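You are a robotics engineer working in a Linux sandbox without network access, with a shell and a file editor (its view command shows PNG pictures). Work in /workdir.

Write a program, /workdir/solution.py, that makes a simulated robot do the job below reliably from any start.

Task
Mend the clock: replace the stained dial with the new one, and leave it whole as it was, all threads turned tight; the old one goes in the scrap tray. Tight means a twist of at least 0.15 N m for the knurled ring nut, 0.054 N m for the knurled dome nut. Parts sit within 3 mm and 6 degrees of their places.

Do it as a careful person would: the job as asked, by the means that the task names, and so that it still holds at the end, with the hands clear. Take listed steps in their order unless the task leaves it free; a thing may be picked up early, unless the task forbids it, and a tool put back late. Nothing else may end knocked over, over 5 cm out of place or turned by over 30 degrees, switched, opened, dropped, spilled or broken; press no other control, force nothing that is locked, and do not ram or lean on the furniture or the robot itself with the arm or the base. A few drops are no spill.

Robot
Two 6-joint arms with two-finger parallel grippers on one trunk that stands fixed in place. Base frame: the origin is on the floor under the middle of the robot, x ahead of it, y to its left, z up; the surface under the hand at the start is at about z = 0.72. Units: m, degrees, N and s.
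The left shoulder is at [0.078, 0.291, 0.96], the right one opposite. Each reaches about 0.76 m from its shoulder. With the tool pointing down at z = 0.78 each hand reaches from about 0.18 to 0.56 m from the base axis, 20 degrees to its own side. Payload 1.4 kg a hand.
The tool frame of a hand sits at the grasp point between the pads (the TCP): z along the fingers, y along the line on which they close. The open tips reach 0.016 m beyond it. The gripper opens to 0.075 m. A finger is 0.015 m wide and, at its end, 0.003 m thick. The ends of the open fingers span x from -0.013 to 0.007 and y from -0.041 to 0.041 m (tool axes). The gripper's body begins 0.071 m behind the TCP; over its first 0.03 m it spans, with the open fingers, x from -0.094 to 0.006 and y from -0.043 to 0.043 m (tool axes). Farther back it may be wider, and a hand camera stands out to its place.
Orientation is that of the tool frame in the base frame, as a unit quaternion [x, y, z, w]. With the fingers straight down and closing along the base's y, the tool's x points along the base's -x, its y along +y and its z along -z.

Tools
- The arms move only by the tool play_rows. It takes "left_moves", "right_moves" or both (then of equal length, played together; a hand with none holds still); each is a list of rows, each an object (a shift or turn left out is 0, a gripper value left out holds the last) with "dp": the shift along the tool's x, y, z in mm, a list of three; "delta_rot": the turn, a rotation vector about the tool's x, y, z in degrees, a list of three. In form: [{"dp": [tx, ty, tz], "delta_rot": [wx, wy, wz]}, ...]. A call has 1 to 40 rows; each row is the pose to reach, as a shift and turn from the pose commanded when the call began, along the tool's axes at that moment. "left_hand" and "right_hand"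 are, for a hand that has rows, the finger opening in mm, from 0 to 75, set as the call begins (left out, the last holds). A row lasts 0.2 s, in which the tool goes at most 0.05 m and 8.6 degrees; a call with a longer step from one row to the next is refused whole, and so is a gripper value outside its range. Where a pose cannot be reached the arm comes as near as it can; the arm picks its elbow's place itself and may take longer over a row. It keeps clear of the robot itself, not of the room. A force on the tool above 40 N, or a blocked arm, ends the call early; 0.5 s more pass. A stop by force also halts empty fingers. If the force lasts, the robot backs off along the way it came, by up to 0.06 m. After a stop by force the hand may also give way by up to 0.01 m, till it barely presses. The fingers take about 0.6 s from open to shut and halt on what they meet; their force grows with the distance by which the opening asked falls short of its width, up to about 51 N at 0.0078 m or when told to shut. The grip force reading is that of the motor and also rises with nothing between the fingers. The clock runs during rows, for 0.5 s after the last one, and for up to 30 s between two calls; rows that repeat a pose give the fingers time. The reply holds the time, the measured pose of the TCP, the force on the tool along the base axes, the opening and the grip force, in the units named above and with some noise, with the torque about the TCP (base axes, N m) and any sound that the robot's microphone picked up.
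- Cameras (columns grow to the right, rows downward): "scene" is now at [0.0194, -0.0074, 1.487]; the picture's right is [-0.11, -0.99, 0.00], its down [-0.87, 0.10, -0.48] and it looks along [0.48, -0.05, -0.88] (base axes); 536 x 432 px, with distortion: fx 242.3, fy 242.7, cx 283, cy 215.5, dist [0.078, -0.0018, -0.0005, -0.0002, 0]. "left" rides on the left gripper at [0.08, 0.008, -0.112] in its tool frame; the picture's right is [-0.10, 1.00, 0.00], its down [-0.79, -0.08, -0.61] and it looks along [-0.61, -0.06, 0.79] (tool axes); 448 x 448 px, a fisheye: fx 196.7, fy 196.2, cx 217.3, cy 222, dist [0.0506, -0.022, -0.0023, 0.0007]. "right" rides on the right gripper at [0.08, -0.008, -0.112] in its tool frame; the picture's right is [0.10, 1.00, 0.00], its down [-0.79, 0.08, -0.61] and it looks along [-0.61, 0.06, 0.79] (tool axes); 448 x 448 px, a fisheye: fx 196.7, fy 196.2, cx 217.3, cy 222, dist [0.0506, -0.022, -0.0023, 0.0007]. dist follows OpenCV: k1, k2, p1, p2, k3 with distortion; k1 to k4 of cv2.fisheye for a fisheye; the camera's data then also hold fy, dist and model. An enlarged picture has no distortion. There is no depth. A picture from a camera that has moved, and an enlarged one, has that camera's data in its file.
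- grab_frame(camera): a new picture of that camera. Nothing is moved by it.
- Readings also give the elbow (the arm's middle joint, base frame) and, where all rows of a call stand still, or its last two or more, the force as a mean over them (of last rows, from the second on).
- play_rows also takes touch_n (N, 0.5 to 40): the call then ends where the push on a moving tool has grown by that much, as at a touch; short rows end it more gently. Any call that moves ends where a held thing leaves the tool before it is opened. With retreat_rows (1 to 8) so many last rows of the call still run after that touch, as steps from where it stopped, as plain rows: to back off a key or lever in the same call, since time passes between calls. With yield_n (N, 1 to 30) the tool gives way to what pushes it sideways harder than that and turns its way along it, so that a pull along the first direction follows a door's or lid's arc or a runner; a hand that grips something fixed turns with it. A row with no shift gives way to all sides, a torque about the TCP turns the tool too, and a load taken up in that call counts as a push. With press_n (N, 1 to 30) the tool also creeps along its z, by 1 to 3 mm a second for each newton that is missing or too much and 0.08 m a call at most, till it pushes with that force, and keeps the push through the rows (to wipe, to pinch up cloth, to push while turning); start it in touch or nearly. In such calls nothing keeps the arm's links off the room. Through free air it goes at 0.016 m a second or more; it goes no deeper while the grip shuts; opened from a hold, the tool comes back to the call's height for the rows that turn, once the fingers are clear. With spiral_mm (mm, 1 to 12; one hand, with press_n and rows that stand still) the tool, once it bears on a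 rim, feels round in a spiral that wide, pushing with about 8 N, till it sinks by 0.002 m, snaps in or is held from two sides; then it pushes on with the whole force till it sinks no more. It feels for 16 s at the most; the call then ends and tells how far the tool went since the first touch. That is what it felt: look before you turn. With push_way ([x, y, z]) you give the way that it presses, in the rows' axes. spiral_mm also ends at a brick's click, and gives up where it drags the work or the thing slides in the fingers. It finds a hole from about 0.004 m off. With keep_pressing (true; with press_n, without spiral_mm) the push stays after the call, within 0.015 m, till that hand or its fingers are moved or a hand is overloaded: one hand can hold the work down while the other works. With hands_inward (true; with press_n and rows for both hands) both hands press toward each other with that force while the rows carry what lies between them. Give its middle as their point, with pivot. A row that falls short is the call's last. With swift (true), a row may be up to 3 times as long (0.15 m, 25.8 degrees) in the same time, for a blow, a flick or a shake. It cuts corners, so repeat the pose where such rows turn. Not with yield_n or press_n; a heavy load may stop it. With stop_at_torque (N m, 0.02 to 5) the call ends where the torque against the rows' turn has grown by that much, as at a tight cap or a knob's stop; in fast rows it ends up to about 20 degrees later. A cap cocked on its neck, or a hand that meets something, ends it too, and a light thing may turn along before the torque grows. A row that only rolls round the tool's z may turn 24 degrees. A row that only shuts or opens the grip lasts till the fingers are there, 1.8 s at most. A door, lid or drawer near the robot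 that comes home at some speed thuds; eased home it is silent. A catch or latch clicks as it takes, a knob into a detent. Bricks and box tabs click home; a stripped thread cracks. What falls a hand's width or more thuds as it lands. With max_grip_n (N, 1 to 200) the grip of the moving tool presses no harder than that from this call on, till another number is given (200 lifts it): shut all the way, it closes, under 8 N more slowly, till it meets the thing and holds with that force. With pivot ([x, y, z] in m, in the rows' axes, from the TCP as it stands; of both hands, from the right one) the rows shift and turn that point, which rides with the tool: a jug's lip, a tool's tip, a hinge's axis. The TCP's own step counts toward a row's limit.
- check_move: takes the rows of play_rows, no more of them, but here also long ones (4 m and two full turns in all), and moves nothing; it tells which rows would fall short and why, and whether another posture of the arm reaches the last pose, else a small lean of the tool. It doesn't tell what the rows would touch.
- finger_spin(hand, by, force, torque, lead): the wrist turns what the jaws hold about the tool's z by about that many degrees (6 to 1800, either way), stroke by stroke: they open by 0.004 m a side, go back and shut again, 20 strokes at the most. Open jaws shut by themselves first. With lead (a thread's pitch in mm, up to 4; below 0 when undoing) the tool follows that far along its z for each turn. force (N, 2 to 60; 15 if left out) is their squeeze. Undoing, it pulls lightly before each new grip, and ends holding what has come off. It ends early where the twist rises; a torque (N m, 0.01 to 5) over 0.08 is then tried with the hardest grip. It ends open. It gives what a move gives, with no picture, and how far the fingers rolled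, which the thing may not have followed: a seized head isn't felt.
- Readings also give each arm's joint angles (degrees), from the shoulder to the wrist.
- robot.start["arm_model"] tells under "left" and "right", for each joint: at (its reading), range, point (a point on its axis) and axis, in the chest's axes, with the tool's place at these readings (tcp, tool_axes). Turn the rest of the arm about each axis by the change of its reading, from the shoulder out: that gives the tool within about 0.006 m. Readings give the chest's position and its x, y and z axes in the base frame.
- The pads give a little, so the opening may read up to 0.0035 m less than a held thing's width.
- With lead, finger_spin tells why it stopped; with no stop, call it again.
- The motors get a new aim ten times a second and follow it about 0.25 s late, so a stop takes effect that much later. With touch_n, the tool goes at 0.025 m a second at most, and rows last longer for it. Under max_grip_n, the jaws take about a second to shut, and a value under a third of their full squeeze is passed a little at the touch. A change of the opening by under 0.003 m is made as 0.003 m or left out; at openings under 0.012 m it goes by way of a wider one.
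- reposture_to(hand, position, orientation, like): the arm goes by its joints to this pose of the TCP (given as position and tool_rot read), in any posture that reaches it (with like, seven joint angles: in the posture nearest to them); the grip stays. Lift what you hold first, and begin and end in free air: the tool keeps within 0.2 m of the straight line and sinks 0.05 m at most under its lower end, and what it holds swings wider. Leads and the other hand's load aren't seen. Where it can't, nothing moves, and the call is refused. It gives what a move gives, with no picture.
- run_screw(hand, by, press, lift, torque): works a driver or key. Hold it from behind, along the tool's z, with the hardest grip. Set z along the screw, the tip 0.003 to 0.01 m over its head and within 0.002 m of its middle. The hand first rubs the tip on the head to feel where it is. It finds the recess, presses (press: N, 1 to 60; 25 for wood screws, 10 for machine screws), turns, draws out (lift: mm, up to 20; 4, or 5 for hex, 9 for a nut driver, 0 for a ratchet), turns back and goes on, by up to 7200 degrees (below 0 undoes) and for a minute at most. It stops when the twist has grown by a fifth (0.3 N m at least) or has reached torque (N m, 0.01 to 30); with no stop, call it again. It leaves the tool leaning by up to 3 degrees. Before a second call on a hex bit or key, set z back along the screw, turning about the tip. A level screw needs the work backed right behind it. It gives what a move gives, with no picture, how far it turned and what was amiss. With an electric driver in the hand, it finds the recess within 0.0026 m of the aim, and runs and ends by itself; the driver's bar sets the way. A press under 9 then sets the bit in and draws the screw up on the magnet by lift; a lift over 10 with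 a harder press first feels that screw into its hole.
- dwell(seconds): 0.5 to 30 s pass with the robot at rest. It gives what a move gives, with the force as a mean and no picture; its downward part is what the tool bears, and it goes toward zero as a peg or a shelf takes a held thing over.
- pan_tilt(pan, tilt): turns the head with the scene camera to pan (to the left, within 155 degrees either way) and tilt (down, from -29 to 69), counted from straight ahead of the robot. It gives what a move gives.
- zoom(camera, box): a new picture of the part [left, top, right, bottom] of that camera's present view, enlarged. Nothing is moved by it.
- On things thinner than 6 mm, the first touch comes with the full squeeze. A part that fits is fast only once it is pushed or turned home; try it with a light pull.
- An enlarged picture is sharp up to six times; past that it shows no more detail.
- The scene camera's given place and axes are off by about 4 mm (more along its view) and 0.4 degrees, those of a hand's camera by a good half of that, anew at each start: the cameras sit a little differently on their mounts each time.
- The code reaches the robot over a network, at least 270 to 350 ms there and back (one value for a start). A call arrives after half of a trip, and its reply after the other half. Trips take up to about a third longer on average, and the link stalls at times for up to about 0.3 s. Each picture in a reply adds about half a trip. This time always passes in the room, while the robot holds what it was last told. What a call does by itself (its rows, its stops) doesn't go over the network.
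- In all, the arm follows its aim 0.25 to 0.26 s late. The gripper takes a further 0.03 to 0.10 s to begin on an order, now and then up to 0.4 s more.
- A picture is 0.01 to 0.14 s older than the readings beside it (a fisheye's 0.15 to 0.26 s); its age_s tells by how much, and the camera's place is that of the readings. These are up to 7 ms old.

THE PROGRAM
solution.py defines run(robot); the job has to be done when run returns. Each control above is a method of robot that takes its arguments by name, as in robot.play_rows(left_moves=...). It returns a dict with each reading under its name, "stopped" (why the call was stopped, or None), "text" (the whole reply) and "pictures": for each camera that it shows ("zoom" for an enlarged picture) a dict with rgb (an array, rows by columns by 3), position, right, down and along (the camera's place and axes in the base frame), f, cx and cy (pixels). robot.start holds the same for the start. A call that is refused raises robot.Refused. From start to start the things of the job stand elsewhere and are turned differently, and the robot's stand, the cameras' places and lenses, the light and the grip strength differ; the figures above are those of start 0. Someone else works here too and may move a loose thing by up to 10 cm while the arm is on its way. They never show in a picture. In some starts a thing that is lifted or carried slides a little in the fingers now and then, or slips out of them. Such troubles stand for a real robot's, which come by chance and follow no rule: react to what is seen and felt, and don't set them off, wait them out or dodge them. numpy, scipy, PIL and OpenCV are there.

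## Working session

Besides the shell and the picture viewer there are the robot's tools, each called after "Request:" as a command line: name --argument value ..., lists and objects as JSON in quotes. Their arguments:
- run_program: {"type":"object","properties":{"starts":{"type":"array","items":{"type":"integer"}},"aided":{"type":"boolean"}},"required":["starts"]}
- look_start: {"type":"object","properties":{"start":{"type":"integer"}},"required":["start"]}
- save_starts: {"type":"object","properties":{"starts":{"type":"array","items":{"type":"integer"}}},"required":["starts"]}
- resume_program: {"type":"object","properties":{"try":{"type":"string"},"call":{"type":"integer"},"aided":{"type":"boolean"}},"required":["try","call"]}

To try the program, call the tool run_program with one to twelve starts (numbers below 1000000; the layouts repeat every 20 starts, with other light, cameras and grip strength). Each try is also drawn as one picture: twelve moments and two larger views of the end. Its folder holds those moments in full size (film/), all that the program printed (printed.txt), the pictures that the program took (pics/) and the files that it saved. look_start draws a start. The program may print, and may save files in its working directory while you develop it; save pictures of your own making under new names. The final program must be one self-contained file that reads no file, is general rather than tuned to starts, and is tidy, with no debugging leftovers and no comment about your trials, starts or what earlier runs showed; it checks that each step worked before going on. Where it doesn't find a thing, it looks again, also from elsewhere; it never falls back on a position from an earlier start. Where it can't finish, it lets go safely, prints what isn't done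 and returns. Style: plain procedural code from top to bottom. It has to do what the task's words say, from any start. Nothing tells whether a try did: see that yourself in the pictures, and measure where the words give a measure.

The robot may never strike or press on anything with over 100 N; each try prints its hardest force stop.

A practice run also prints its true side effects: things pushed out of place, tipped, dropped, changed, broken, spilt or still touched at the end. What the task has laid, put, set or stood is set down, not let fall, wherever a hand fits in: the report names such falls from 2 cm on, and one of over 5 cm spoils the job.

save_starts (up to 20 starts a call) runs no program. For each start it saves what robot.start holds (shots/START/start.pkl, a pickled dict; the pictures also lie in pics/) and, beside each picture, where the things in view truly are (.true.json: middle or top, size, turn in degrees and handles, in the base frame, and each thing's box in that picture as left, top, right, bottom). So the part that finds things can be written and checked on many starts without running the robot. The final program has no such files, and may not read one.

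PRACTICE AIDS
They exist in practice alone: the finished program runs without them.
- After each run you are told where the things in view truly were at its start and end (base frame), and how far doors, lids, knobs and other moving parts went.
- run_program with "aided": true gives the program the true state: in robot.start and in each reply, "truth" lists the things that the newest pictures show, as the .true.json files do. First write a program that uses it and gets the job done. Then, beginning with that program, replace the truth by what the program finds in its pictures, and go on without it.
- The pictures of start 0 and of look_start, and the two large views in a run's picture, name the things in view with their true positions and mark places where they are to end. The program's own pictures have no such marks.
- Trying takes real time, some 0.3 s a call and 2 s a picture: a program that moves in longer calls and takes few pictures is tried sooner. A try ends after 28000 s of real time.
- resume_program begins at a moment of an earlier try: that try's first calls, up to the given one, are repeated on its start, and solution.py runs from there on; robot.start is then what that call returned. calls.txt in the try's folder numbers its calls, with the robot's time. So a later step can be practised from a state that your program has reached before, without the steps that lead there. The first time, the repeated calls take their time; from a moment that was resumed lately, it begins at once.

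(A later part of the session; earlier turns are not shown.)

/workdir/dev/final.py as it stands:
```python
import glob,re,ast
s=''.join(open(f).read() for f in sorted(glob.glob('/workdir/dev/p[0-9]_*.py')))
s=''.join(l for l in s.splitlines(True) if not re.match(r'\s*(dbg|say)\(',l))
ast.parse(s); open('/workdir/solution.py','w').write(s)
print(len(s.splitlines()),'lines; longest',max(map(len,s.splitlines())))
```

```bash
cd /workdir/dev; cat p4*.py
```

```text
# ---------------------------------------------------------------- reaching, carrying and letting go
# Heights are counted from the face of the dial on the clock.

DEPTH = 2 * MM                # the finger ends stay this far over a gripped part's underside
SHAFT = 31 * MM               # height of the shaft's tip
ABOVE = 50 * MM               # a height at which the finger ends clear everything on the clock
CARRY = MOUNTED + SHAFT + 14 * MM       # base z at which a thing is carried clear of the shaft


def hold(pose, z, yaw=0.0, pitch=None):
    """Pose of finger ends that straddle the axis of a frame; at yaw 0 the camera is on its -y side."""
    return pose @ level(0, 0, z, 90 + yaw) @ DOWN @ turn(y=-(S.pitch if pitch is None else pitch))


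def height(arm):
    return where(arm)[2, 3] - MOUNTED


def reaches(arm, yaw, pitch):
    """Whether a hand gets over the shaft at this yaw with room to spare."""
    out = (S.clock[:3, 3] - arm.points[0]) * (1, 1, 0)
    return posture(arm, shift(*out * 8 * MM / norm(out)) @ hold(S.clock, ABOVE + 10 * MM, yaw, pitch)) is not None


def choose_arm(arms):
    """The arm, lean of the tool and range of yaw that turn things on the shaft best."""
    arms = sorted(arms, key=lambda arm: norm(arm.points[0] - S.clock[:3, 3]))
    for least, pitch, arm in product((180, 110), range(0, 16, 2), arms):
        span = [0, 0]
        for end, step in ((0, -6), (1, 6)):
            while abs(span[end]) < 220 and reaches(arm, span[end] + step, pitch):
                span[end] += step
        if span[1] - span[0] > least and span[0] < -12 and span[1] > 12:
            S.arm, S.pitch, S.span = arm, pitch, (span[0] + 6, span[1] - 6)
            return
    raise Trouble("neither hand reaches the clock")


def crowding(goal):
    """How badly a hand at this pose crowds the case, its plinth, the tray, the parts and what stands behind."""
    points = apply(goal, BULK)
    over = points[:, 2] - TABLE
    boxes = [(S.clock @ shift(y=-6 * MM), 76 * MM, SLAB + 2 * MM), (S.clock, 15 * MM, 75 * MM)]
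    boxes += [(part.pose, 12 * MM + part.blade, part.height + 4 * MM) for part in S.parts
              if part.pose is not None and norm(part.pose[:2, 3] - goal[:2, 3]) > 5 * MM]
    boxes += [] if on_case(goal[:3, 3]) else [(S.clock @ shift(y=-76 * MM), (76 * MM, 6 * MM), 38 * MM)]
    boxes += [(S.tray, 85 * MM, 30 * MM)] if norm(goal[:2, 3] - S.tray[:2, 3]) > 0.08 else []
    cost = 0.0
    for pose, half, top in boxes:
        room = (np.abs(apply(inv(pose), points)[:, :2]) - half).max(axis=1)
        cost += (np.clip(1 - room / (12 * MM), 0, 3) * (over < top)).max() * 2
    behind = apply(inv(S.clock), points)[:, 1] - 0.4 * over - 0.11
    return cost + max(behind.max(), 0) / 0.04 + 5 * (over[BULK[:, 2] < 0] < 12 * MM).any()


def retries(goal):
    """How often a grip at about this pose has been tried before."""
    return sum(norm(miss(goal, tried) * (40, 40, 40, 4, 4, 4)) < 1 for tried in S.tried)


def choose_spot(part, *grips):
    """A bare place near the clock for a part, within reach of the working arm and of each further (arm, grip)."""
    room, points = clearance()
    for other in S.parts:
        for y in (0, other.blade) if other is not part and other.spot is not None else ():
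            taken = norm(points - apply(other.spot, (0, y, 0)), axis=2) - (0 if y else other.width / 2)
            room = np.minimum(room, np.maximum(taken - 0.004, 0))
    local = apply(inv(S.clock), points)
    cost = 0.3 * norm(local[..., :2], axis=2) + 0.15 * norm(points[..., :2] - S.arm.points[0][:2], axis=2)
    cost += (local[..., 1] > 0.05) + 0.3 * np.maximum(0.28 - points[..., 0], 0) - np.minimum(room, 0.05)
    for index in np.argsort(cost, axis=None)[:6000:15]:
        for yaw in (0, 45, -45, 90, -90) if room.flat[index] > 0.028 else ():
            spot = level(*points.reshape(-1, 3)[index], heading(S.clock) + yaw)
            tip = norm(points - apply(spot, (0, part.blade, 0)), axis=2).argmin()
            if room.flat[tip] > 0.018 and crowding(hold(spot, 0)) < 0.1 and all(
                    posture(arm, spot @ shift(0, y, z) @ grip) is not None
                    for arm, grip in ((S.arm, hold(np.eye(4), 0)), *grips) for y, z in ((-0.012, 0), (0.012, 0.09))):
                part.spot = spot
                return
    raise Trouble("there is no room to lay the %s down" % part.name)


def home(arm, goal, dial=None, side=2 * MM, up=1.2 * MM):
    """Hop onto a pose from above until the finger ends are on it; with a dial, as measured on that dial."""
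    for attempt in range(10):
        error = miss(goal, where(arm))
        if attempt or norm(error[:2]) > side or abs(error[2]) > up:
            move(arm, shift(z=7 * MM) @ goal, goal, step=4 * MM)
            learn_sag(arm, 0.4)
        if dial is not None:
            look(arm, dial)
        error = miss(goal, where(arm))
        leeway = 1 + 0.15 * attempt
        if norm(error[:2]) < side * leeway and abs(error[2]) < up * leeway:
            return
    raise Trouble("the %s hand does not get to its place" % arm.name)


def rise(arm):
    """Get clear of everything: with a load straight up, else back along the fingers."""
    pose = where(arm)
    if arm.held is not None:
        back = (0, 0, max(CARRY - (pose @ arm.held)[2, 3], 0))
    else:
        back = pose[:3, 2] / pose[2, 2] * max(CARRY - pose[2, 3], 0)
    if back[2] > 3 * MM:
        move(arm, shift(*back) @ pose, step=9 * MM)


def land(arm, goal):
    """Sink to a pose, and on if need be, until something bears the hand; then ease off to a light touch."""
    for depth in range(3, 110, 4):
        before = where(arm)[2, 3]
        move(arm, shift(z=-depth * MM) @ goal, step=3 * MM)
        if where(arm)[2, 3] > before - 1.6 * MM or S.reply[arm.name + "_force"][2] > 8:
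            break
    dbg('land', depth, arm=arm)
    press(arm, 2)


def release(arm, room):
    fingers(arm, arm.gap + room)
    arm.held = None


def set_down(arm, place):
    """Carry the held thing to a level place and leave it there."""
    goal = place @ inv(arm.held)
    travel(arm, shift(z=CARRY - place[2, 3]) @ goal, pace=0.7, load=arm.held)
    move(arm, shift(z=16 * MM) @ goal, step=15 * MM)
    land(arm, goal)
    dbg('down', arm=arm)
    release(arm, 14 * MM)
    move(arm, shift(z=26 * MM) @ goal, step=6 * MM)


def let_go(arm):
    """Lay a carried thing down, or ease off whatever else the fingers grip, and get clear."""
    if arm.held is not None and gripping(arm):
        with suppress(Trouble):
            set_down(arm, arm.refuge)
    if gripping(arm):
        with suppress(Trouble):
            land(arm, where(arm))
    else:
        press(arm, 0)
    release(arm, 10 * MM)
    rise(arm)


# ---------------------------------------------------------------- taking the parts off

def swing(arm, heights, yaws, wait=0, end=(), **options):
    """Turn the fingers about the shaft between two yaws while their height changes, after so many rows of waiting."""
    count = int(abs(yaws[1] - yaws[0]) / 14) + 1
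    goals = [hold(S.clock, np.interp(share, np.linspace(0, 1, len(heights)), heights), np.interp(share, (0, 1), yaws))
             for share in np.arange(1, count + 1) / count]
    return play(arm, [arm.want] * wait + line(arm, goals + list(end), spin=15), swift=True, **options)


def holding(arm, part):
    return abs(arm.gap - part.width + 1.2 * MM) < 2.2 * MM


def grip_part(arm, part, newtons):
    fingers(arm, 0, 6, max_grip_n=newtons)
    if not holding(arm, part):
        raise Trouble("the %s is not between the fingers" % part.name)


def come_over(yaw=0.0, gap=None):
    """Bring the working hand over the shaft and correct its reckoning there."""
    arm = S.arm
    if S.reckoning is not None:
        arm.error, arm.offset = S.reckoning
    travel(arm, hold(S.clock, ABOVE + 10 * MM, yaw), gap)
    look(arm, S.clock, 12 * MM if S.reckoning is not None else 30 * MM)
    S.reckoning = arm.error, arm.offset


def loosen(arm, part, wide):
    """Break a nut loose with the hardest grip and a slow turn."""
    z, first = part.seat + DEPTH, S.span[0]
    for _ in range(5):
        home(arm, hold(S.clock, z, first), S.clock, side=1.2 * MM, up=1 * MM)
        grip_part(arm, part, 200)
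        move(arm, hold(S.clock, z, first + 45), spin=3)
        free = holding(arm, part) and twisting(arm) < 0.11
        dbg('loosen', part.name)
        swing(arm, (z + 6 * MM,), (first + 45, first), wait=3, gap=wide)
        if free:
            return
    raise Trouble("the %s does not loosen" % part.name)


def pull_up(arm):
    """The force with which the hand pulls upward."""
    return -S.reply[arm.name + "_force"][2]


def threaded(arm):
    """Whether a light pull fails to lift the nut in the fingers."""
    start = where(arm)
    for lift in range(8, 21, 3):
        move(arm, shift(z=lift * MM) @ start, step=4 * MM)
        gain = (where(arm)[2, 3] - start[2, 3]) / MM
        dbg('tug', lift, gain, S.what)
        if gain > 4 and pull_up(arm) < 8:
            return False
        if pull_up(arm) > 4.5 + gain:
            break
    return True


def unscrew(part):
    """Undo a nut stroke by stroke until it comes up with the fingers."""
    arm, (first, last) = S.arm, S.span
    wide, z = part.width + 8 * MM, part.seat + DEPTH
    come_over(first)
    move(arm, hold(S.clock, ABOVE - 5 * MM, first), gap=wide)
    look(arm, S.clock)
    loosen(arm, part, wide)
    for stroke in range(30):
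        home(arm, hold(S.clock, z, first), S.clock if stroke % 3 == 0 else None, up=1.5 * MM)
        swing(arm, (z, z + 5 * MM), (first, last), wait=5, gap=0, max_grip_n=30)
        dbg('turned', stroke, part.name)
        if not holding(arm, part):
            raise Trouble("the %s is not between the fingers" % part.name)
        if not threaded(arm):
            return
        z = min(z + part.lead * (last - first) / 360, part.seat + DEPTH + 6 * part.lead)
        swing(arm, (z + 6 * MM,), (last, first), wait=3, end=[hold(S.clock, z + up * MM, first) for up in (3, 0)], gap=wide)
        learn_sag(arm, 0.4)
    raise Trouble("the %s does not come off" % part.name)


def tug(part, limit):
    """Pull on a clock hand, harder by steps up to this force; tells whether it has come free."""
    arm, z = S.arm, part.seat + DEPTH
    come_over(gap=part.width + 10 * MM)
    move(arm, hold(S.clock, ABOVE - 10 * MM))
    look(arm, S.clock)
    home(arm, hold(S.clock, z), S.clock)
    grip_part(arm, part, 200)
    before = height(arm)
    for lift in range(8, 80, 4):
        move(arm, hold(S.clock, z + lift * MM), step=3 * MM)
        dbg('pull', lift, before / MM, 'case')
        if height(arm) > before + 5 * MM and pull_up(arm) < 8:
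            return True
        if height(arm) > before + 5 * MM or pull_up(arm) > limit:
            break
    move(arm, hold(S.clock, z), step=4 * MM)
    release(arm, 10 * MM)
    rise(arm)
    return False


def hold_down(arm):
    """Press the shut fingers on the dial beside the shaft, leaning away from it."""
    side = 0 if arm.name == "left" else 180
    goal = hold(S.clock @ turn(z=side) @ shift(-31 * MM) @ turn(y=-45), 0, side, 0)
    make_way(arm)
    travel(arm, shift(z=70 * MM) @ goal, gap=0)
    look(arm, S.clock, 30 * MM)
    move(arm, shift(z=25 * MM) @ goal)
    look(arm, S.clock)
    home(arm, shift(z=8 * MM) @ goal, S.clock, up=3 * MM)
    land(arm, goal)
    press(arm, 22)
    dbg('holder', 'case', arm=arm)


def pull(part):
    """Pull a clock hand off; if it sits tighter than the clock is heavy, the other hand holds the clock down."""
    if tug(part, 9.5):
        return
    helper = next(arm for arm in S.arms.values() if arm is not S.arm)
    hold_down(helper)
    free = tug(part, 32)
    dbg('holder', 'case', arm=helper)
    move(helper, where(helper), step=3 * MM)
    rise(helper)
    rest(helper)
    if not free:
        raise Trouble("the %s does not come off" % part.name)


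def spot_part(arm, part, span, swing):
    """Measure where a part lies, near where it is thought to."""
    guess, part.pose = part.pose, None
    seen = see_part(arm, part, guess, span, swing, 0.22 + 4.5 * span)
    if seen is None:
        raise Trouble("the %s is not where it was" % part.name)
    found = where(arm) @ seen
    part.pose = level(*found[:2, 3], guess[2, 3], heading(found))


def park(arm, part):
    set_down(arm, part.spot)
    part.pose = part.spot
    spot_part(arm, part, 15 * MM, 21)
    dbg('parked', part.name, arm=arm)
    rise(arm)


def take_off(part):
    """Get a part onto the table: from the shaft, or from wherever it has fallen."""
    if part.handled:
        stand_back()
        part.pose = scan(lambda: find_part(part))
    part.handled = True
    if part.pose is None:
        make_way(S.arm)
        (unscrew if part.lead else pull)(part)
        S.arm.held, S.arm.refuge = inv(hold(np.eye(4), DEPTH)), part.spot
        park(S.arm, part)
    elif on_case(part.pose[:3, 3]):
        shift_part(part)
```

```bash
cd /workdir/dev; cat p5*.py p6*.py p7*.py
```

```text
# ---------------------------------------------------------------- swapping the dials

WALL = 53 * MM                # from a dial's middle to the middle of its rim
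RIM_GRIPS = [hold(turn(z=wall) @ shift(WALL), 5.5 * MM * abs(np.sin(np.radians(pitch))), yaw, pitch)
             for wall in (0, 90, 180, 270) for yaw in (0, 180) for pitch in (0, 12, -12, 24, -24, 36)]


def lifted(dial):
    return raised(dial, CARRY + max(dial[2, 3] - MOUNTED, 0))


def grip_costs(arm, dial):
    """For each way to take a dial by its rim, how awkward it is at this place; infinite if out of reach."""
    costs = []
    for grip in RIM_GRIPS:
        ends = [posture(arm, pose @ grip) for pose in (lifted(dial), dial)]
        if any(q is None for q in ends):
            costs.append(np.inf)
        else:
            stretch = np.interp(np.degrees(ends[0][2]), (20, 40, 50), (4, 0.3, 0))
            stretch += max(0, 14 - min(slack(arm, q) for q in ends)) / 10
            costs.append(crowding(dial @ grip) + 0.5 * retries(dial @ grip) + stretch + tilt_of(grip) / 40)
    return np.array(costs)


def best_carry(source, goals):
    """The cheapest (cost, arm, grip, goal) that takes a dial from the source to one of the goals."""
    best = (np.inf, None, None, None)
    for arm in S.arms.values():
        first = grip_costs(arm, source)
        for goal in goals if np.isfinite(first).any() else ():
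            costs = first + grip_costs(arm, goal)
            if costs.min() < best[0]:
                best = (costs.min(), arm, RIM_GRIPS[costs.argmin()], goal)
    return best


def choose_stopover(dial, goals):
    """The cost and pose of a bare place at which to lay a dial down, so that another grip brings it to a goal."""
    room, points = clearance(dial)
    worth = np.minimum(room, 0.09) - 0.1 * norm(points[..., :2] - (0.38, 0.15), axis=2)
    worth[apply(inv(S.clock), points)[..., 1] > 0.08] = -1
    best = (np.inf, None)
    for _ in range(5):
        index = np.unravel_index(worth.argmax(), worth.shape)
        for yaw in range(0, 360, 45) if room[index] > 0.07 else ():
            stop = level(*points[index][:2], TABLE + PLATE, heading(S.clock) + yaw)
            edge = apply(inv(stop), points)[..., :2]
            if room[np.abs(edge).max(axis=2) < 0.056].min() > 0.012:
                cost = best_carry(stop, goals)[0]
                cost += best_carry(dial, [stop])[0] if cost < best[0] else 0
                best = (cost, stop) if cost < best[0] else best
        worth[norm(points - points[index], axis=2) < 0.06] = -1
    return best


def plan_carry(dial, goals):
    """The arm, grip and place of a dial's next carry, and whether that place is a goal and no mere stopover."""
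    cost, arm, grip, goal = best_carry(dial, goals)
    if cost > 2:
        detour, stop = choose_stopover(dial, goals)
        say('stopover', cost, detour)
        if detour < cost:
            return (*best_carry(dial, [stop])[1:], False)
    if arm is None:
        raise Trouble("no grip reaches the dial")
    say('carry', cost, arm.name, grip[:3, 3], grip[:3, 2])
    return arm, grip, goal, True


def check_dial(arm):
    """Measure how the dial now sits in the fingers."""
    seen = see_dial(arm, where(arm) @ arm.held) if gripping(arm) else None
    if seen is None:
        raise Trouble("the dial is not in the fingers")
    say('   held n%d' % S.n, (miss(inv(arm.held) @ seen, np.eye(4)) * [1e3, 1e3, 1e3, 57.3, 57.3, 57.3]).round(1))
    arm.held = seen


def take_dial(arm, dial, grip, refuge):
    """Lift a dial by its rim."""
    S.tried.append(dial @ grip)
    make_way(arm)
    travel(arm, lifted(dial) @ grip, gap=22 * MM)
    look(arm, dial, 30 * MM)
    move(arm, dial @ shift(z=18 * MM) @ grip, step=15 * MM)
    look(arm, dial)
    home(arm, shift(z=1 * MM) @ dial @ grip, dial, side=2.5 * MM, up=1.5 * MM)
    fingers(arm, 0, 6, max_grip_n=45)
    dbg('dial gripped', 'stained dial', 'new dial', arm=arm)
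    if not gripping(arm):
        raise Trouble("the dial's rim is not between the fingers")
    arm.held, arm.refuge, S.faced = inv(grip), refuge, False
    move(arm, shift(z=14 * MM) @ dial @ grip, step=3 * MM)
    move(arm, lifted(dial) @ grip, level(*lifted(dial)[:3, 3], heading(dial)) @ grip, step=8 * MM)
    dbg('dial up', 'stained dial', 'new dial', 'case', arm=arm)
    check_dial(arm)


def scrap_dial():
    """Lift the stained dial off and lay it in the tray."""
    for _ in range(4):
        stand_back()
        S.tray = search("scrap tray", find_tray)
        if S.faced:
            find_clock()
        old = S.clock if S.faced else search("stained dial", lambda: find_dial("stained"))
        if np.abs(apply(inv(S.tray), old[:3, 3])[:2]).max() < 32 * MM and not tilt_of(old):
            return learn_veins()
        arm, grip, goal, _ = plan_carry(old, [S.tray @ level(0, 0, PLATE, yaw) for yaw in (0, 90, 180, 270)])
        goal = goal @ shift(*(-0.1 * grip[:2, 3]))
        take_dial(arm, old, grip, goal)
        set_down(arm, goal)
        dbg('dial laid', 'stained dial', arm=arm)
        rise(arm)
    raise Trouble("the stained dial does not get into the tray")


def lower(arm, place, within, wiggle=0.0):
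    """Sink the held thing until it is this near to a place; where it catches, rub it to and fro across the shaft."""
    def offset():
        return apply(inv(place) @ where(arm), arm.held[:3, 3])

    def pose(depth, aside=(0, 0), yaw=0.0):
        return place @ level(*aside, max(lowest, 0) - depth, yaw) @ inv(arm.held)

    lowest, rubs = offset()[2], 0
    while rubs < (3 if offset()[2] < within else 10 if offset()[2] < within + 2 * MM else 24):
        before = offset()
        if not rubs:
            move(arm, pose(7 * MM), step=2.5 * MM)
            way, reach = np.degrees(np.arctan2(-offset()[1], -offset()[0])), 4 * MM
        else:
            aside, yaw = apply(turn(z=way), (reach, 0, 0))[:2], wiggle * (-1) ** rubs
            move(arm, pose(4 * MM), pose(4 * MM, aside, yaw), pose(6 * MM, aside, yaw), step=2 * MM)
            way, reach = way + 206, np.clip(reach + (7 * MM - norm((offset() - before)[:2])) / 3, 3 * MM, 12 * MM)
        dbg('lower', rubs, '%.0f' % (reach / MM), str(offset().round(4) / MM), S.what, arm=arm)
        lowest, rubs = (offset()[2], 0) if offset()[2] < lowest - 2.5 * MM else (lowest, rubs + 1)
    move(arm, pose(5 * MM), step=2 * MM)
    dbg('lowered', str(offset().round(4) / MM), S.what, arm=arm)
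    if offset()[2] > within + 2.5 * MM or norm(offset()[:2]) > 6 * MM:
        raise Trouble("the hole does not find the shaft")


def insert_dial(arm):
    """Bring the held dial over the shaft and down onto the case, with the pin in its hole."""
    over = raised(S.clock, CARRY)
    travel(arm, over @ inv(arm.held), pace=0.7, load=arm.held)
    check_dial(arm)
    aside = -(inv(arm.held) @ arm.eye)[:3, 3] * (0.15, 0.15, 0)
    for steps in range(1, 5):
        if look_past_dial(arm, 30 * MM):
            break
        move(arm, over @ shift(*aside * steps) @ shift(z=6 * MM * steps) @ inv(arm.held))
    else:
        raise Trouble("the case is out of sight")
    for _ in range(4):
        home(arm, over @ shift(z=-3 * MM) @ inv(arm.held), side=1.5 * MM, up=2 * MM)
        check_dial(arm)
        look_past_dial(arm, 10 * MM)
        dbg('hover', 'new dial', 'case', arm=arm)
        if norm(miss(over, where(arm) @ arm.held)[:2]) < 2 * MM:
            break
    lower(arm, S.clock, 2 * MM, 3)
    press(arm, 1)
    release(arm, 14 * MM)
    rise(arm)


def dial_seated():
    """Whether the working hand sees a dial that lies on the case as flat and as low as the old one did."""
    arm = S.arm
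    make_way(arm)
    arm.error, arm.offset = S.reckoning
    travel(arm, hold(S.clock, ABOVE + 10 * MM))
    seen = see_dial(arm, S.clock, 12 * MM)
    if seen is None:
        return False
    off = miss(where(arm) @ seen, S.clock)
    dbg('seated?', 'new dial', str((off * [1e3, 1e3, 1e3, 57.3, 57.3, 57.3]).round(1)))
    return off[2] < 4 * MM and np.degrees(norm(off[3:5])) < 1.4


def fit_dial():
    """Put the new dial on the case, by way of a stopover if no one grip will do."""
    for _ in range(4):
        stand_back()
        dial = search("new dial", lambda: find_dial("new"))
        S.dial = S.dial if on_case(dial[:3, 3]) or tilt_of(dial) else dial
        arm, grip, goal, direct = plan_carry(dial, [S.clock])
        take_dial(arm, dial, grip, S.dial if direct else goal)
        if direct:
            insert_dial(arm)
            S.faced = dial_seated()
        else:
            set_down(arm, goal)
            rise(arm)
        if S.faced:
            S.dial = S.clock
            return
    raise Trouble("the new dial does not lie flat on the case")


# ---------------------------------------------------------------- putting the parts back

def flush(pitch):
    """Height of the finger ends' middle when their lower edge rests on something."""
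    return 6 * MM * abs(np.sin(np.radians(pitch)))


def choose_grip(part):
    """The best arm and grip for a lying part, and whether that grip also serves at the shaft."""
    best = (np.inf,)
    for arm, pitch, yaw in product(S.arms.values(), {S.pitch, 0, 15, 30}, range(-180, 180, 15)):
        if part.blade and 15 < abs(yaw) < 165:
            continue
        serves = arm is S.arm and pitch == S.pitch and (not part.blade or S.span[0] < yaw < S.span[1] and abs(yaw) < 90)
        cost = (0 if serves else 1) + abs(pitch - S.pitch) / 40 + abs(yaw) / (150 if part.blade and serves else 2000)
        goal = hold(part.pose, 0, yaw, pitch)
        cost += crowding(goal) + 1.1 * retries(goal)
        if on_case(goal[:3, 3]):
            ends = [(x * 7 * MM, y * (part.width / 2 + 7 * MM), 0) for x in (1, -1) for y in (1, -1)]
            cost += max(np.abs(apply(inv(S.clock) @ goal, ends)).max() - WALL + 4 * MM, 0) / (3 * MM)
        if cost < best[0] and all(posture(arm, raised(goal, z)) is not None for z in (goal[2, 3], CARRY)):
            best = (cost, arm, pitch, yaw, serves)
    if len(best) == 1:
        raise Trouble("no hand reaches the %s" % part.name)
    _, arm, pitch, yaw, serves = best
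    say('grip', part.name, '%.2f' % best[0], arm.name, pitch, yaw, serves)
    if not part.blade:
        part.pose, yaw = part.pose @ turn(z=yaw), 0
    return arm, hold(np.eye(4), flush(pitch), yaw, pitch), serves


def straddle_on_table(arm, part, grip):
    """Stand the open fingers on the table on both sides of a part; tells how far ahead of their middle it lies."""
    travel(arm, raised(part.pose, CARRY) @ grip, gap=75 * MM)
    spot_part(arm, part, 40 * MM, 15)
    move(arm, raised(part.pose, CARRY) @ grip, gap=part.width + 18 * MM)
    move(arm, shift(z=22 * MM) @ part.pose @ grip, step=15 * MM)
    spot_part(arm, part, 15 * MM, 9)
    goal = part.pose @ grip
    for attempt in range(5):
        if attempt:
            move(arm, shift(z=9 * MM) @ goal, step=3 * MM)
        land(arm, goal)
        if not attempt or where(arm)[2, 3] < goal[2, 3]:
            trust(arm, raised(where(arm), goal[2, 3]))
        spot_part(arm, part, 9 * MM, 6)
        error = miss(part.pose @ grip, where(arm))[:3] * (1, 1, 0)
        along, across, _ = error @ goal[:3, :3]
        dbg('landed', part.name, along / MM, across / MM, arm=arm)
        if abs(across) < 3 * MM and abs(along) < (1.6 + 0.4 * attempt) * MM:
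            break
        goal = shift(*0.6 * error) @ goal
    return along


def straddle_on_clock(arm, part, grip):
    """Bring the open fingers down on both sides of a part that has fallen on the dial."""
    goal = part.pose @ grip
    travel(arm, shift(z=ABOVE) @ goal, gap=part.width + 9 * MM)
    look(arm, S.clock, 30 * MM)
    for z in (ABOVE - 10 * MM, 16 * MM, 1.5 * MM):
        home(arm, shift(z=z) @ goal, S.clock, up=2 * MM)
    return 0.0


def fetch(arm, part, grip):
    """Pick a part up with the finger ends flush with its underside, so that its height in the hand is known."""
    S.tried.append(part.pose @ grip)
    make_way(arm)
    try:
        along = (straddle_on_clock if on_case(part.pose[:3, 3]) else straddle_on_table)(arm, part, grip)
    finally:
        pose, part.pose = part.pose, None
    grip_part(arm, part, 45)
    arm.held, arm.refuge = shift(along) @ inv(grip), part.spot
    move(arm, shift(z=20 * MM) @ pose @ grip, step=5 * MM)
    dbg('fetched', part.name, arm=arm)
    rise(arm)


def shift_part(part):
    """Move a part from where it lies badly to a good place on the table."""
    arm, grip, _ = choose_grip(part)
    choose_spot(part, (arm, grip))
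    fetch(arm, part, grip)
    park(arm, part)


def check_part(arm, part):
    """Measure how the part now sits in the fingers; a nut that hardly shows counts as sitting as it did."""
    seen = see_part(arm, part, where(arm) @ arm.held, 6 * MM, 15, 0.3)
    if not holding(arm, part) or seen is None and part.blade:
        raise Trouble("the %s does not sit right in the fingers" % part.name)
    arm.held = arm.held if seen is None else seen


def put_on(part, z, yaw, within):
    """Bring the held part over the shaft and down it to this height."""
    arm, place = S.arm, S.clock @ level(0, 0, z, yaw)
    come_over(yaw + heading(inv(arm.held)) - 90)
    check_part(arm, part)
    home(arm, raised(place, MOUNTED + SHAFT + 4 * MM) @ inv(arm.held), S.clock, side=1.3 * MM, up=2 * MM)
    lower(arm, place, within)


def push_on(part):
    """Slide the held clock hand down its pipe, pointing at 12, and press it home."""
    arm, place = S.arm, S.clock @ shift(z=part.seat)
    S.heard = ""
    put_on(part, part.seat, 0, 2.5 * MM)
    goal, arm.held = place @ inv(arm.held), None
    for higher in (0, 3 * MM):
        if higher and "snap" not in S.heard:
            release(arm, 6 * MM)
            home(arm, shift(z=higher) @ goal, S.clock)
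            grip_part(arm, part, 200)
        for newtons in range(8, 32, 5):
            if "snap" not in S.heard:
                press(arm, newtons)
                dbg('press', newtons, part.name)
        move(arm, where(arm), step=4 * MM)
    release(arm, 10 * MM)
    move(arm, hold(S.clock, ABOVE - 10 * MM), step=6 * MM)
    look(arm, S.clock)
    dbg('pushed', part.name)
    if "snap" not in S.heard or not points_at_twelve(part):
        raise Trouble("the %s does not sit right" % part.name)


def points_at_twelve(part):
    place = S.clock @ shift(z=part.seat)
    seen = see_part(S.arm, part, place, 6 * MM, 21, 0.3)
    return seen is not None and abs(heading(inv(place) @ where(S.arm) @ seen)) < 4


def turn_in(arm, grip, z, yaws, **options):
    """Turn a nut slowly about the shaft; grip is the pose of the finger ends on it."""
    count = int(abs(yaws[1] - yaws[0]) / 6.5) + 1
    goals = [S.clock @ level(0, 0, z, yaw) @ grip for yaw in np.linspace(*yaws, count + 1)[1:]]
    return move(arm, *goals, spin=7, **options)


def yaw_of(arm):
    return S.span[0] + (heading(inv(S.clock) @ where(arm)) - 90 - S.span[0] + 60) % 360 - 60


def start_thread(part):
    """Set the held nut on its thread and turn until it has caught."""
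    arm, (first, last) = S.arm, S.span
    z = part.seat + 6 * part.lead
    for _ in range(6):
        put_on(part, z, last, 0.8 * MM)
        turn_in(arm, inv(arm.held), z - 3 * MM, (last, first))
        dbg('started', part.name)
        if threaded(arm) and holding(arm, part):
            part.threaded, arm.held = z, None
            return
        rise(arm)
    raise Trouble("the %s does not catch its thread" % part.name)


def tighten(arm, part, z, idle):
    """Turn on in small steps with the hardest grip until the twist has been well over what is asked."""
    fingers(arm, 0, 3, max_grip_n=200)
    firm = 0.0
    for yaw in np.arange(yaw_of(arm), S.span[0] + 3, -3)[:16]:
        turn_in(arm, hold(np.eye(4), DEPTH), z, (yaw, yaw - 3))
        dbg('tighten', yaw, yaw_of(arm), part.name)
        call("dwell", seconds=0.5)
        firm += max(0, (twisting(arm) - idle) / part.tight - 1)
        say('   twist %.2f firm %.2f' % (twisting(arm), firm))
        if firm > 1.2 and holding(arm, part):
            return True
    return False


def screw_home(part):
    """Run a started nut down stroke by stroke and tighten it."""
    arm, (first, last) = S.arm, S.span
    wide, idle = part.width + 8 * MM, [0.06]
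    if height(arm) > ABOVE:
        come_over(last, wide)
    for stroke in range(25):
        z = max(part.threaded - part.lead * (last - yaw_of(arm)) / 360, part.seat)
        swing(arm, (z + DEPTH + 5 * MM,), (yaw_of(arm), last), wait=3, gap=wide,
              end=[hold(S.clock, z + DEPTH + up * MM, last) for up in (3, 0)])
        learn_sag(arm, 0.3)
        home(arm, hold(S.clock, z + DEPTH, last), S.clock if stroke % 3 == 0 else None, up=1.5 * MM)
        part.threaded = None
        grip_part(arm, part, 30)
        part.threaded = z
        reply = turn_in(arm, hold(np.eye(4), DEPTH), z - 1 * MM, (last, first), stop_at_torque=0.03 + 0.3 * part.tight)
        dbg('stroke', stroke, yaw_of(arm), part.name)
        if not reply["stopped"]:
            idle.append(twisting(arm))
        elif tighten(arm, part, z, max(0.07, np.median(idle))):
            dbg('tight', '%.3f' % np.median(idle), part.name)
            release(arm, 10 * MM)
            rise(arm)
            return
    part.threaded = None
    raise Trouble("the %s does not get tight" % part.name)


def put_back(part):
    """Take a part from wherever it is now and make it fast on the shaft."""
    if part.threaded is None:
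        if part.pose is None:
            take_off(part)
        if not choose_grip(part)[2]:
            shift_part(part)
        fetch(S.arm, part, choose_grip(part)[1])
        (start_thread if part.lead else push_on)(part)
    if part.lead:
        screw_home(part)
    part.spot = None


# ---------------------------------------------------------------- the job

def share_work():
    """Choose the working hand and places for the parts, and measure that hand's camera over the bare table."""
    choose_arm(S.arms.values())
    travel(S.arm, hold(S.clock, ABOVE + 10 * MM))
    look(S.arm, S.clock, 30 * MM)
    choose_arm([S.arm])
    S.reckoning = None
    for part in S.parts:
        if part.pose is None:
            choose_spot(part)
    for part in S.parts:
        travel(S.arm, hold(part.spot, 0.09), gap=75 * MM)
        if calibrate_eye(S.arm):
            return
    raise Trouble("the hand's camera does not make out its fingers")


def survey():
    learn_clock()
    S.dial = search("new dial", lambda: find_dial("new"))
    S.tray = search("scrap tray", find_tray)
    share_work()
    S.faced = True


def regain_clock():
    """Measure the clock's place anew, and share the work out again if it has been moved."""
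    before = S.clock
    stand_back()
    find_clock()
    if norm(S.clock[:2, 3] - before[:2, 3]) > 20 * MM:
        share_work()


def persist(step, *things):
    """Run a step; after a mishap free the hands, look at the clock anew and take the step up again."""
    for attempt in range(7):
        try:
            if attempt and S.faced:
                regain_clock()
            return step(*things)
        except Trouble as trouble:
            print("Mishap: %s." % trouble)
            say('MISHAP', S.n, trouble)
            for arm in sorted(S.arms.values(), key=gripping, reverse=True):
                with suppress(Trouble):
                    let_go(arm)
    raise Trouble("too many mishaps")


def begin(robot):
    vars(S).update(robot=robot, reply=robot.start, lenses=robot.start["pictures"], heard="", overview=None,
                   arms={hand: make_arm(robot.start, hand) for hand in ("left", "right")},
                   parts=make_parts(), faced=False, reckoning=None, nearer=0.0, tried=[])


def list_steps():
    steps = [("find the things", survey)]
    steps += [("take the %s off" % part.name, take_off, part) for part in S.parts]
    steps += [("scrap the stained dial", scrap_dial), ("fit the new dial", fit_dial), ("look it over", learn_clock)]
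    steps += [("put the %s back" % part.name, put_back, part) for part in S.parts[::-1]]
    return steps + [("clear the hands", stand_back)]


def run(robot):
    begin(robot)
    steps = list_steps()
    for number, (what, *step) in enumerate(steps):
        try:
            persist(*step)
        except (Trouble, robot.Refused) as trouble:
            print("Stopped: %s.\nNot done: %s." % (trouble, "; ".join(left[0] for left in steps[number:])))
            with suppress(Trouble, robot.Refused):
                stand_back()
            return
        print("Done: %s." % what)
```

```bash
cd /workdir/dev; cat dev_hooks.py e_common.py x_drop.py f.sh lint.py rd.py
```

```text
# ======== dev only
import pickle, json, os, sys, traceback, copy
np.set_printoptions(precision=2, suppress=True, linewidth=200)
class _Log:
    f=open('log.pkl','wb')
    def append(self,e):
        e[3].pop('portrait',None)
        if 'look_past_dial' not in e[4]: e[3].pop('veins',None)
        pickle.dump(e,self.f); self.f.flush()
LOG=_Log()
_call=call
def snapshot():
    return copy.deepcopy({k:v for k,v in vars(S).items() if k not in ('robot','lenses','picture','reply','dbg','overview','first','dummy')})
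def call(name, **kw):
    r=_call(name,**kw)
    S.n=getattr(S,'n',0)+1
    LOG.append((name,copy.deepcopy(kw),r,snapshot(),[f.name for f in traceback.extract_stack()[:-1] if f.filename.endswith('solution.py')][2:]))
    if 'left_position' in r:
        ex=[l for l in r['text'].split('\n') if not l.startswith(('left_','right_','chest','head','time_s')) and 'joints allow' not in l]
        if ex: say('   [%d %s]'%(S.n,name),[x[:150] for x in ex])
    return r
def checkpoint(name):
    say('== checkpoint',name,'call',S.n)
    d=snapshot(); d['lenses']=S.lenses; d['reply']=S.reply; d['first']=getattr(S,'first',None)
    pickle.dump(d,open('ck_%s.pkl'%name,'wb'))
def restore(robot,path):
    vars(S).update(pickle.load(open(path,'rb'))); S.robot=robot; S.overview=None; S.heard=''
def truth(name,r=None):
    for t in (r or S.reply).get('truth',[]):
        if t['name']==name and 'centre' in t: return t
def st(arm,tag='',ref=None):
    ref=S.clock if ref is None else ref
    P=inv(ref)@where(arm); r=S.reply
    print('%-10s n=%d t=%.0f'%(tag,S.n,r['time_s']),'tip',P[:3,3]/MM,'z',np.degrees(P[:2,2]),'yaw %.1f'%wrap(heading(P)-90),'gap %.1f'%(arm.gap/MM),'grip',r[arm.name+'_grip_force'],'F',r[arm.name+'_force'],'Tz',r[arm.name+'_torque'][2])
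def run(robot):
    try: main(robot)
    except Exception as e:
        say(traceback.format_exc(limit=-4)); print('EXC',repr(e))
def snap(arm,half=22*MM,at=(0,0,0)):
    return zoom(arm.name,apply(inv(arm.eye)@shift(*at),np.vstack([ring(half,-8*MM),ring(half,8*MM)])))
def say(*a): print(*a,file=DBG,flush=True)
DBG=open('dbg.txt','w')
def dbg(tag,*more,arm=None):
    arm=arm or S.arm; P=inv(S.clock)@where(arm); r=S.reply; ex=[]
    for m in more:
        t=isinstance(m,str) and [t for t in r.get('truth',[]) if m in t['name'] and 'centre' in t]
        ex.append('%s yaw %s tilt %s z %s'%(t[0]['centre'][:2],t[0]['yaw'],t[0]['tilt'],t[0]['foot_top_z'][0]) if t else '%.1f'%m if isinstance(m,float) else str(m))
    say('%s n%d t%.0f'%(tag,S.n,r['time_s']),(P[:3,3]/MM).round(1),'tilt',np.degrees(P[:2,2]).round(1),'gap %.1f'%(arm.gap/MM),'F',r[arm.name+'_force'],'T','%.2f'%twisting(arm),'lag6 %.1f'%np.degrees(arm.aim-arm.q)[5],*ex)
# practice only: open the fingers somewhere along a carry
_play=play
INJ=SimpleNamespace(done=set(),left=None,rng=None,first=0)
def play(arm,path,gap=None,**o):
    if INJ.rng is None:
        INJ.rng=np.random.default_rng(int(abs(S.robot.start['left_position'][0]+7*S.robot.start['right_position'][1])*1e6+S.robot.start['pictures']['scene']['rgb'].sum())+SEED)
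        INJ.first=INJ.rng.choice(FIRST); print('inject from step',INJ.first)
    names=[f.name for f in traceback.extract_stack()]
    if arm.held is not None and S.number>=INJ.first and S.number not in INJ.done and names[-2]=='travel' and 'let_go' not in names and S.number in ONLY:
        INJ.done.add(S.number)
        k=INJ.rng.integers(2,len(path))
        _play(arm,path[:k],gap,**o); _play(arm,[arm.want]*3,arm.gap+12*MM); _play(arm,[arm.want]*5,0)
        t=[t for t in S.reply.get('truth',[]) if (S.what if S.number!=5 else 'stained dial') in t['name'] and 'centre' in t]
        at=(apply(inv(S.clock)@where(arm),arm.held[:3,3])/MM).round(0)
        print('DROP',S.number,S.n,at,[((apply(inv(S.clock),t['centre'])/MM).round(0),t['tilt']) for t in t])
        raise Trouble('dropped')
    return _play(arm,path,gap,**o)
#!/bin/sh
# f.sh run_dir lo hi [cols]
awk -v a=$2 -v b=$3 '{if(match($0,/ n[0-9]+ /)){n=substr($0,RSTART+2,RLENGTH-3)+0}; if(n>=a&&n<=b)print}' /workdir/runs/$1/dbg.txt | sed -e 's/lag6 [-0-9.]* //' -e 's/tilt \[[^]]*\] //' -e 's/  */ /g' | cut -c1-${4:-150}
import ast,sys,builtins
src=open(sys.argv[1]).read(); t=ast.parse(src)
defined=set(dir(builtins))
for n in ast.walk(t):
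    if isinstance(n,(ast.FunctionDef,ast.ClassDef)): defined.add(n.name)
    if isinstance(n,ast.Name) and isinstance(n.ctx,ast.Store): defined.add(n.id)
    if isinstance(n,ast.arg): defined.add(n.arg)
    if isinstance(n,ast.alias): defined.add((n.asname or n.name).split('.')[0])
    if isinstance(n,ast.ExceptHandler) and n.name: defined.add(n.name)
used={n.id for n in ast.walk(t) if isinstance(n,ast.Name) and isinstance(n.ctx,ast.Load)}
print('undefined',used-defined)
top={n.name for n in t.body if isinstance(n,ast.FunctionDef)}|{x.id for n in t.body if isinstance(n,ast.Assign) for x in n.targets if isinstance(x,ast.Name)}
print('unused',top-used)
import pickle
def read(path):
    f=open(path,'rb'); L=[]
    while True:
        try: e=pickle.load(f)
        except Exception: return L
        if isinstance(e,list): return e
        L.append(e)
```

```bash
cd /workdir; mkdir -p dev/old/v038; cp dev/p[0-9]_*.py dev/old/v038/; python3 dev/final.py; cd dev; python3 lint.py ../solution.py; python3 -m pyflakes ../solution.py 2>&1 | head; grep -n "dbg\|say(\|S\.n\b\|S\.what" ../solution.py; sed -n 70,132p p2_vis.py
```

```text
1702 lines; longest 130
undefined set()
unused {'run'}
python3.13: No module named pyflakes


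def draw_face():
    """Ticks, numerals and pin hole, at 0.5 mm a pixel."""
    face = np.zeros((1001, 1001), np.uint8)
    for minute in range(60):
        out = np.array([np.sin(minute * np.pi / 30), -np.cos(minute * np.pi / 30)])
        inner, width = (418, 7.5) if minute % 5 == 0 else (440, 2.5)
        side = np.array([out[1], -out[0]]) * width
        corners = 500 + np.array([out * inner + side, out * 470 + side, out * 470 - side, out * inner - side])
        cv2.fillConvexPoly(face, np.round(corners).astype(np.int32), 255)
        numeral = str(minute // 5 or 12) if minute % 5 == 0 else ""
        for i, digit in enumerate(numeral):
            x, y = 500 + out * 341 + [(i - (len(numeral) - 1) / 2) * 60 - 33, 36]
            cv2.putText(face, digit, (int(x), int(y)), cv2.FONT_HERSHEY_SIMPLEX, 3.3, 255, 13)
    cv2.circle(face, (500, 720), 32, 160, -1)
    return cv2.resize(face, (201, 201), interpolation=cv2.INTER_AREA).astype(np.float32) / 255


FACE = draw_face()


def match_face(picture, pose, span, yaws, scales):
    """Search the print around a guess of the dial's pose in the camera; gives the best pose and its score."""
    cell = 0.5 * MM
    red = cv2.GaussianBlur(picture["rgb"][..., 0], (0, 0), max(0.3, 0.4 * cell * picture["f"] / norm(pose[:3, 3])))
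    view = cv2.GaussianBlur(ink(sample(picture, pose, grid(0.05 + span, cell), red), 9), (0, 0), 1.6)
    face = cv2.GaussianBlur(FACE, (0, 0), 1.6)
    radius = norm(grid(0.05, cell), axis=2)
    best = (-1.0, 0, 1, (0, 0))
    for scale in scales:
        mask = ((radius > 0.017 * scale) & (radius < 0.0485 * scale)).astype(np.float32)
        spread = cv2.matchTemplate(view * view, mask, cv2.TM_CCORR)
        spread -= cv2.matchTemplate(view, mask, cv2.TM_CCORR) ** 2 / mask.sum()
        spread = np.sqrt(np.maximum(spread, 0) + 0.5)
        for yaw in yaws:
            pattern = cv2.warpAffine(face, cv2.getRotationMatrix2D((100, 100), float(yaw), scale), (201, 201))
            pattern = (pattern - (pattern * mask).sum() / mask.sum()) * mask
            _, score, _, at = cv2.minMaxLoc(cv2.matchTemplate(view, pattern / norm(pattern), cv2.TM_CCORR) / spread)
            best = max(best, (score, yaw, scale, at))
    score, yaw, scale, at = best
    middle = (view.shape[0] - 201) / 2
    pose = pose @ level((at[0] - middle) * cell, (middle - at[1]) * cell, 0, yaw)
    pose[:3, 3] /= scale
    return pose, score


def peak(scores):
    """Height of the highest inner peak and its offset from the middle, to a fraction of a cell."""
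    _, top, _, (x, y) = cv2.minMaxLoc(scores)
    if not (0 < x < scores.shape[1] - 1 and 0 < y < scores.shape[0] - 1):
        return 0.0, 0.0, 0.0
    dx, dy = (0.5 * (a - c) / (a - 2 * b + c - 1e-9) for a, b, c in (scores[y, x - 1:x + 2], scores[y - 1:y + 2, x]))
    return top, x + dx - (scores.shape[1] - 1) / 2, y + dy - (scores.shape[0] - 1) / 2


def fit_ticks(picture, guess, stiffness=3.0):
    """Refine a dial's pose in the camera on its ticks; gives the pose and how many ticks agree with it."""
    middle, cell, minute = 44.5 * MM, 0.15 * MM, np.pi / 30
    blur = 1.414 * max(0.25 * MM, 0.8 * norm(guess[:3, 3]) / picture["f"])

    def bar(at, low, high):
        return 0.5 * (erf((at - low * MM) / blur) - erf((at - high * MM) / blur))
```

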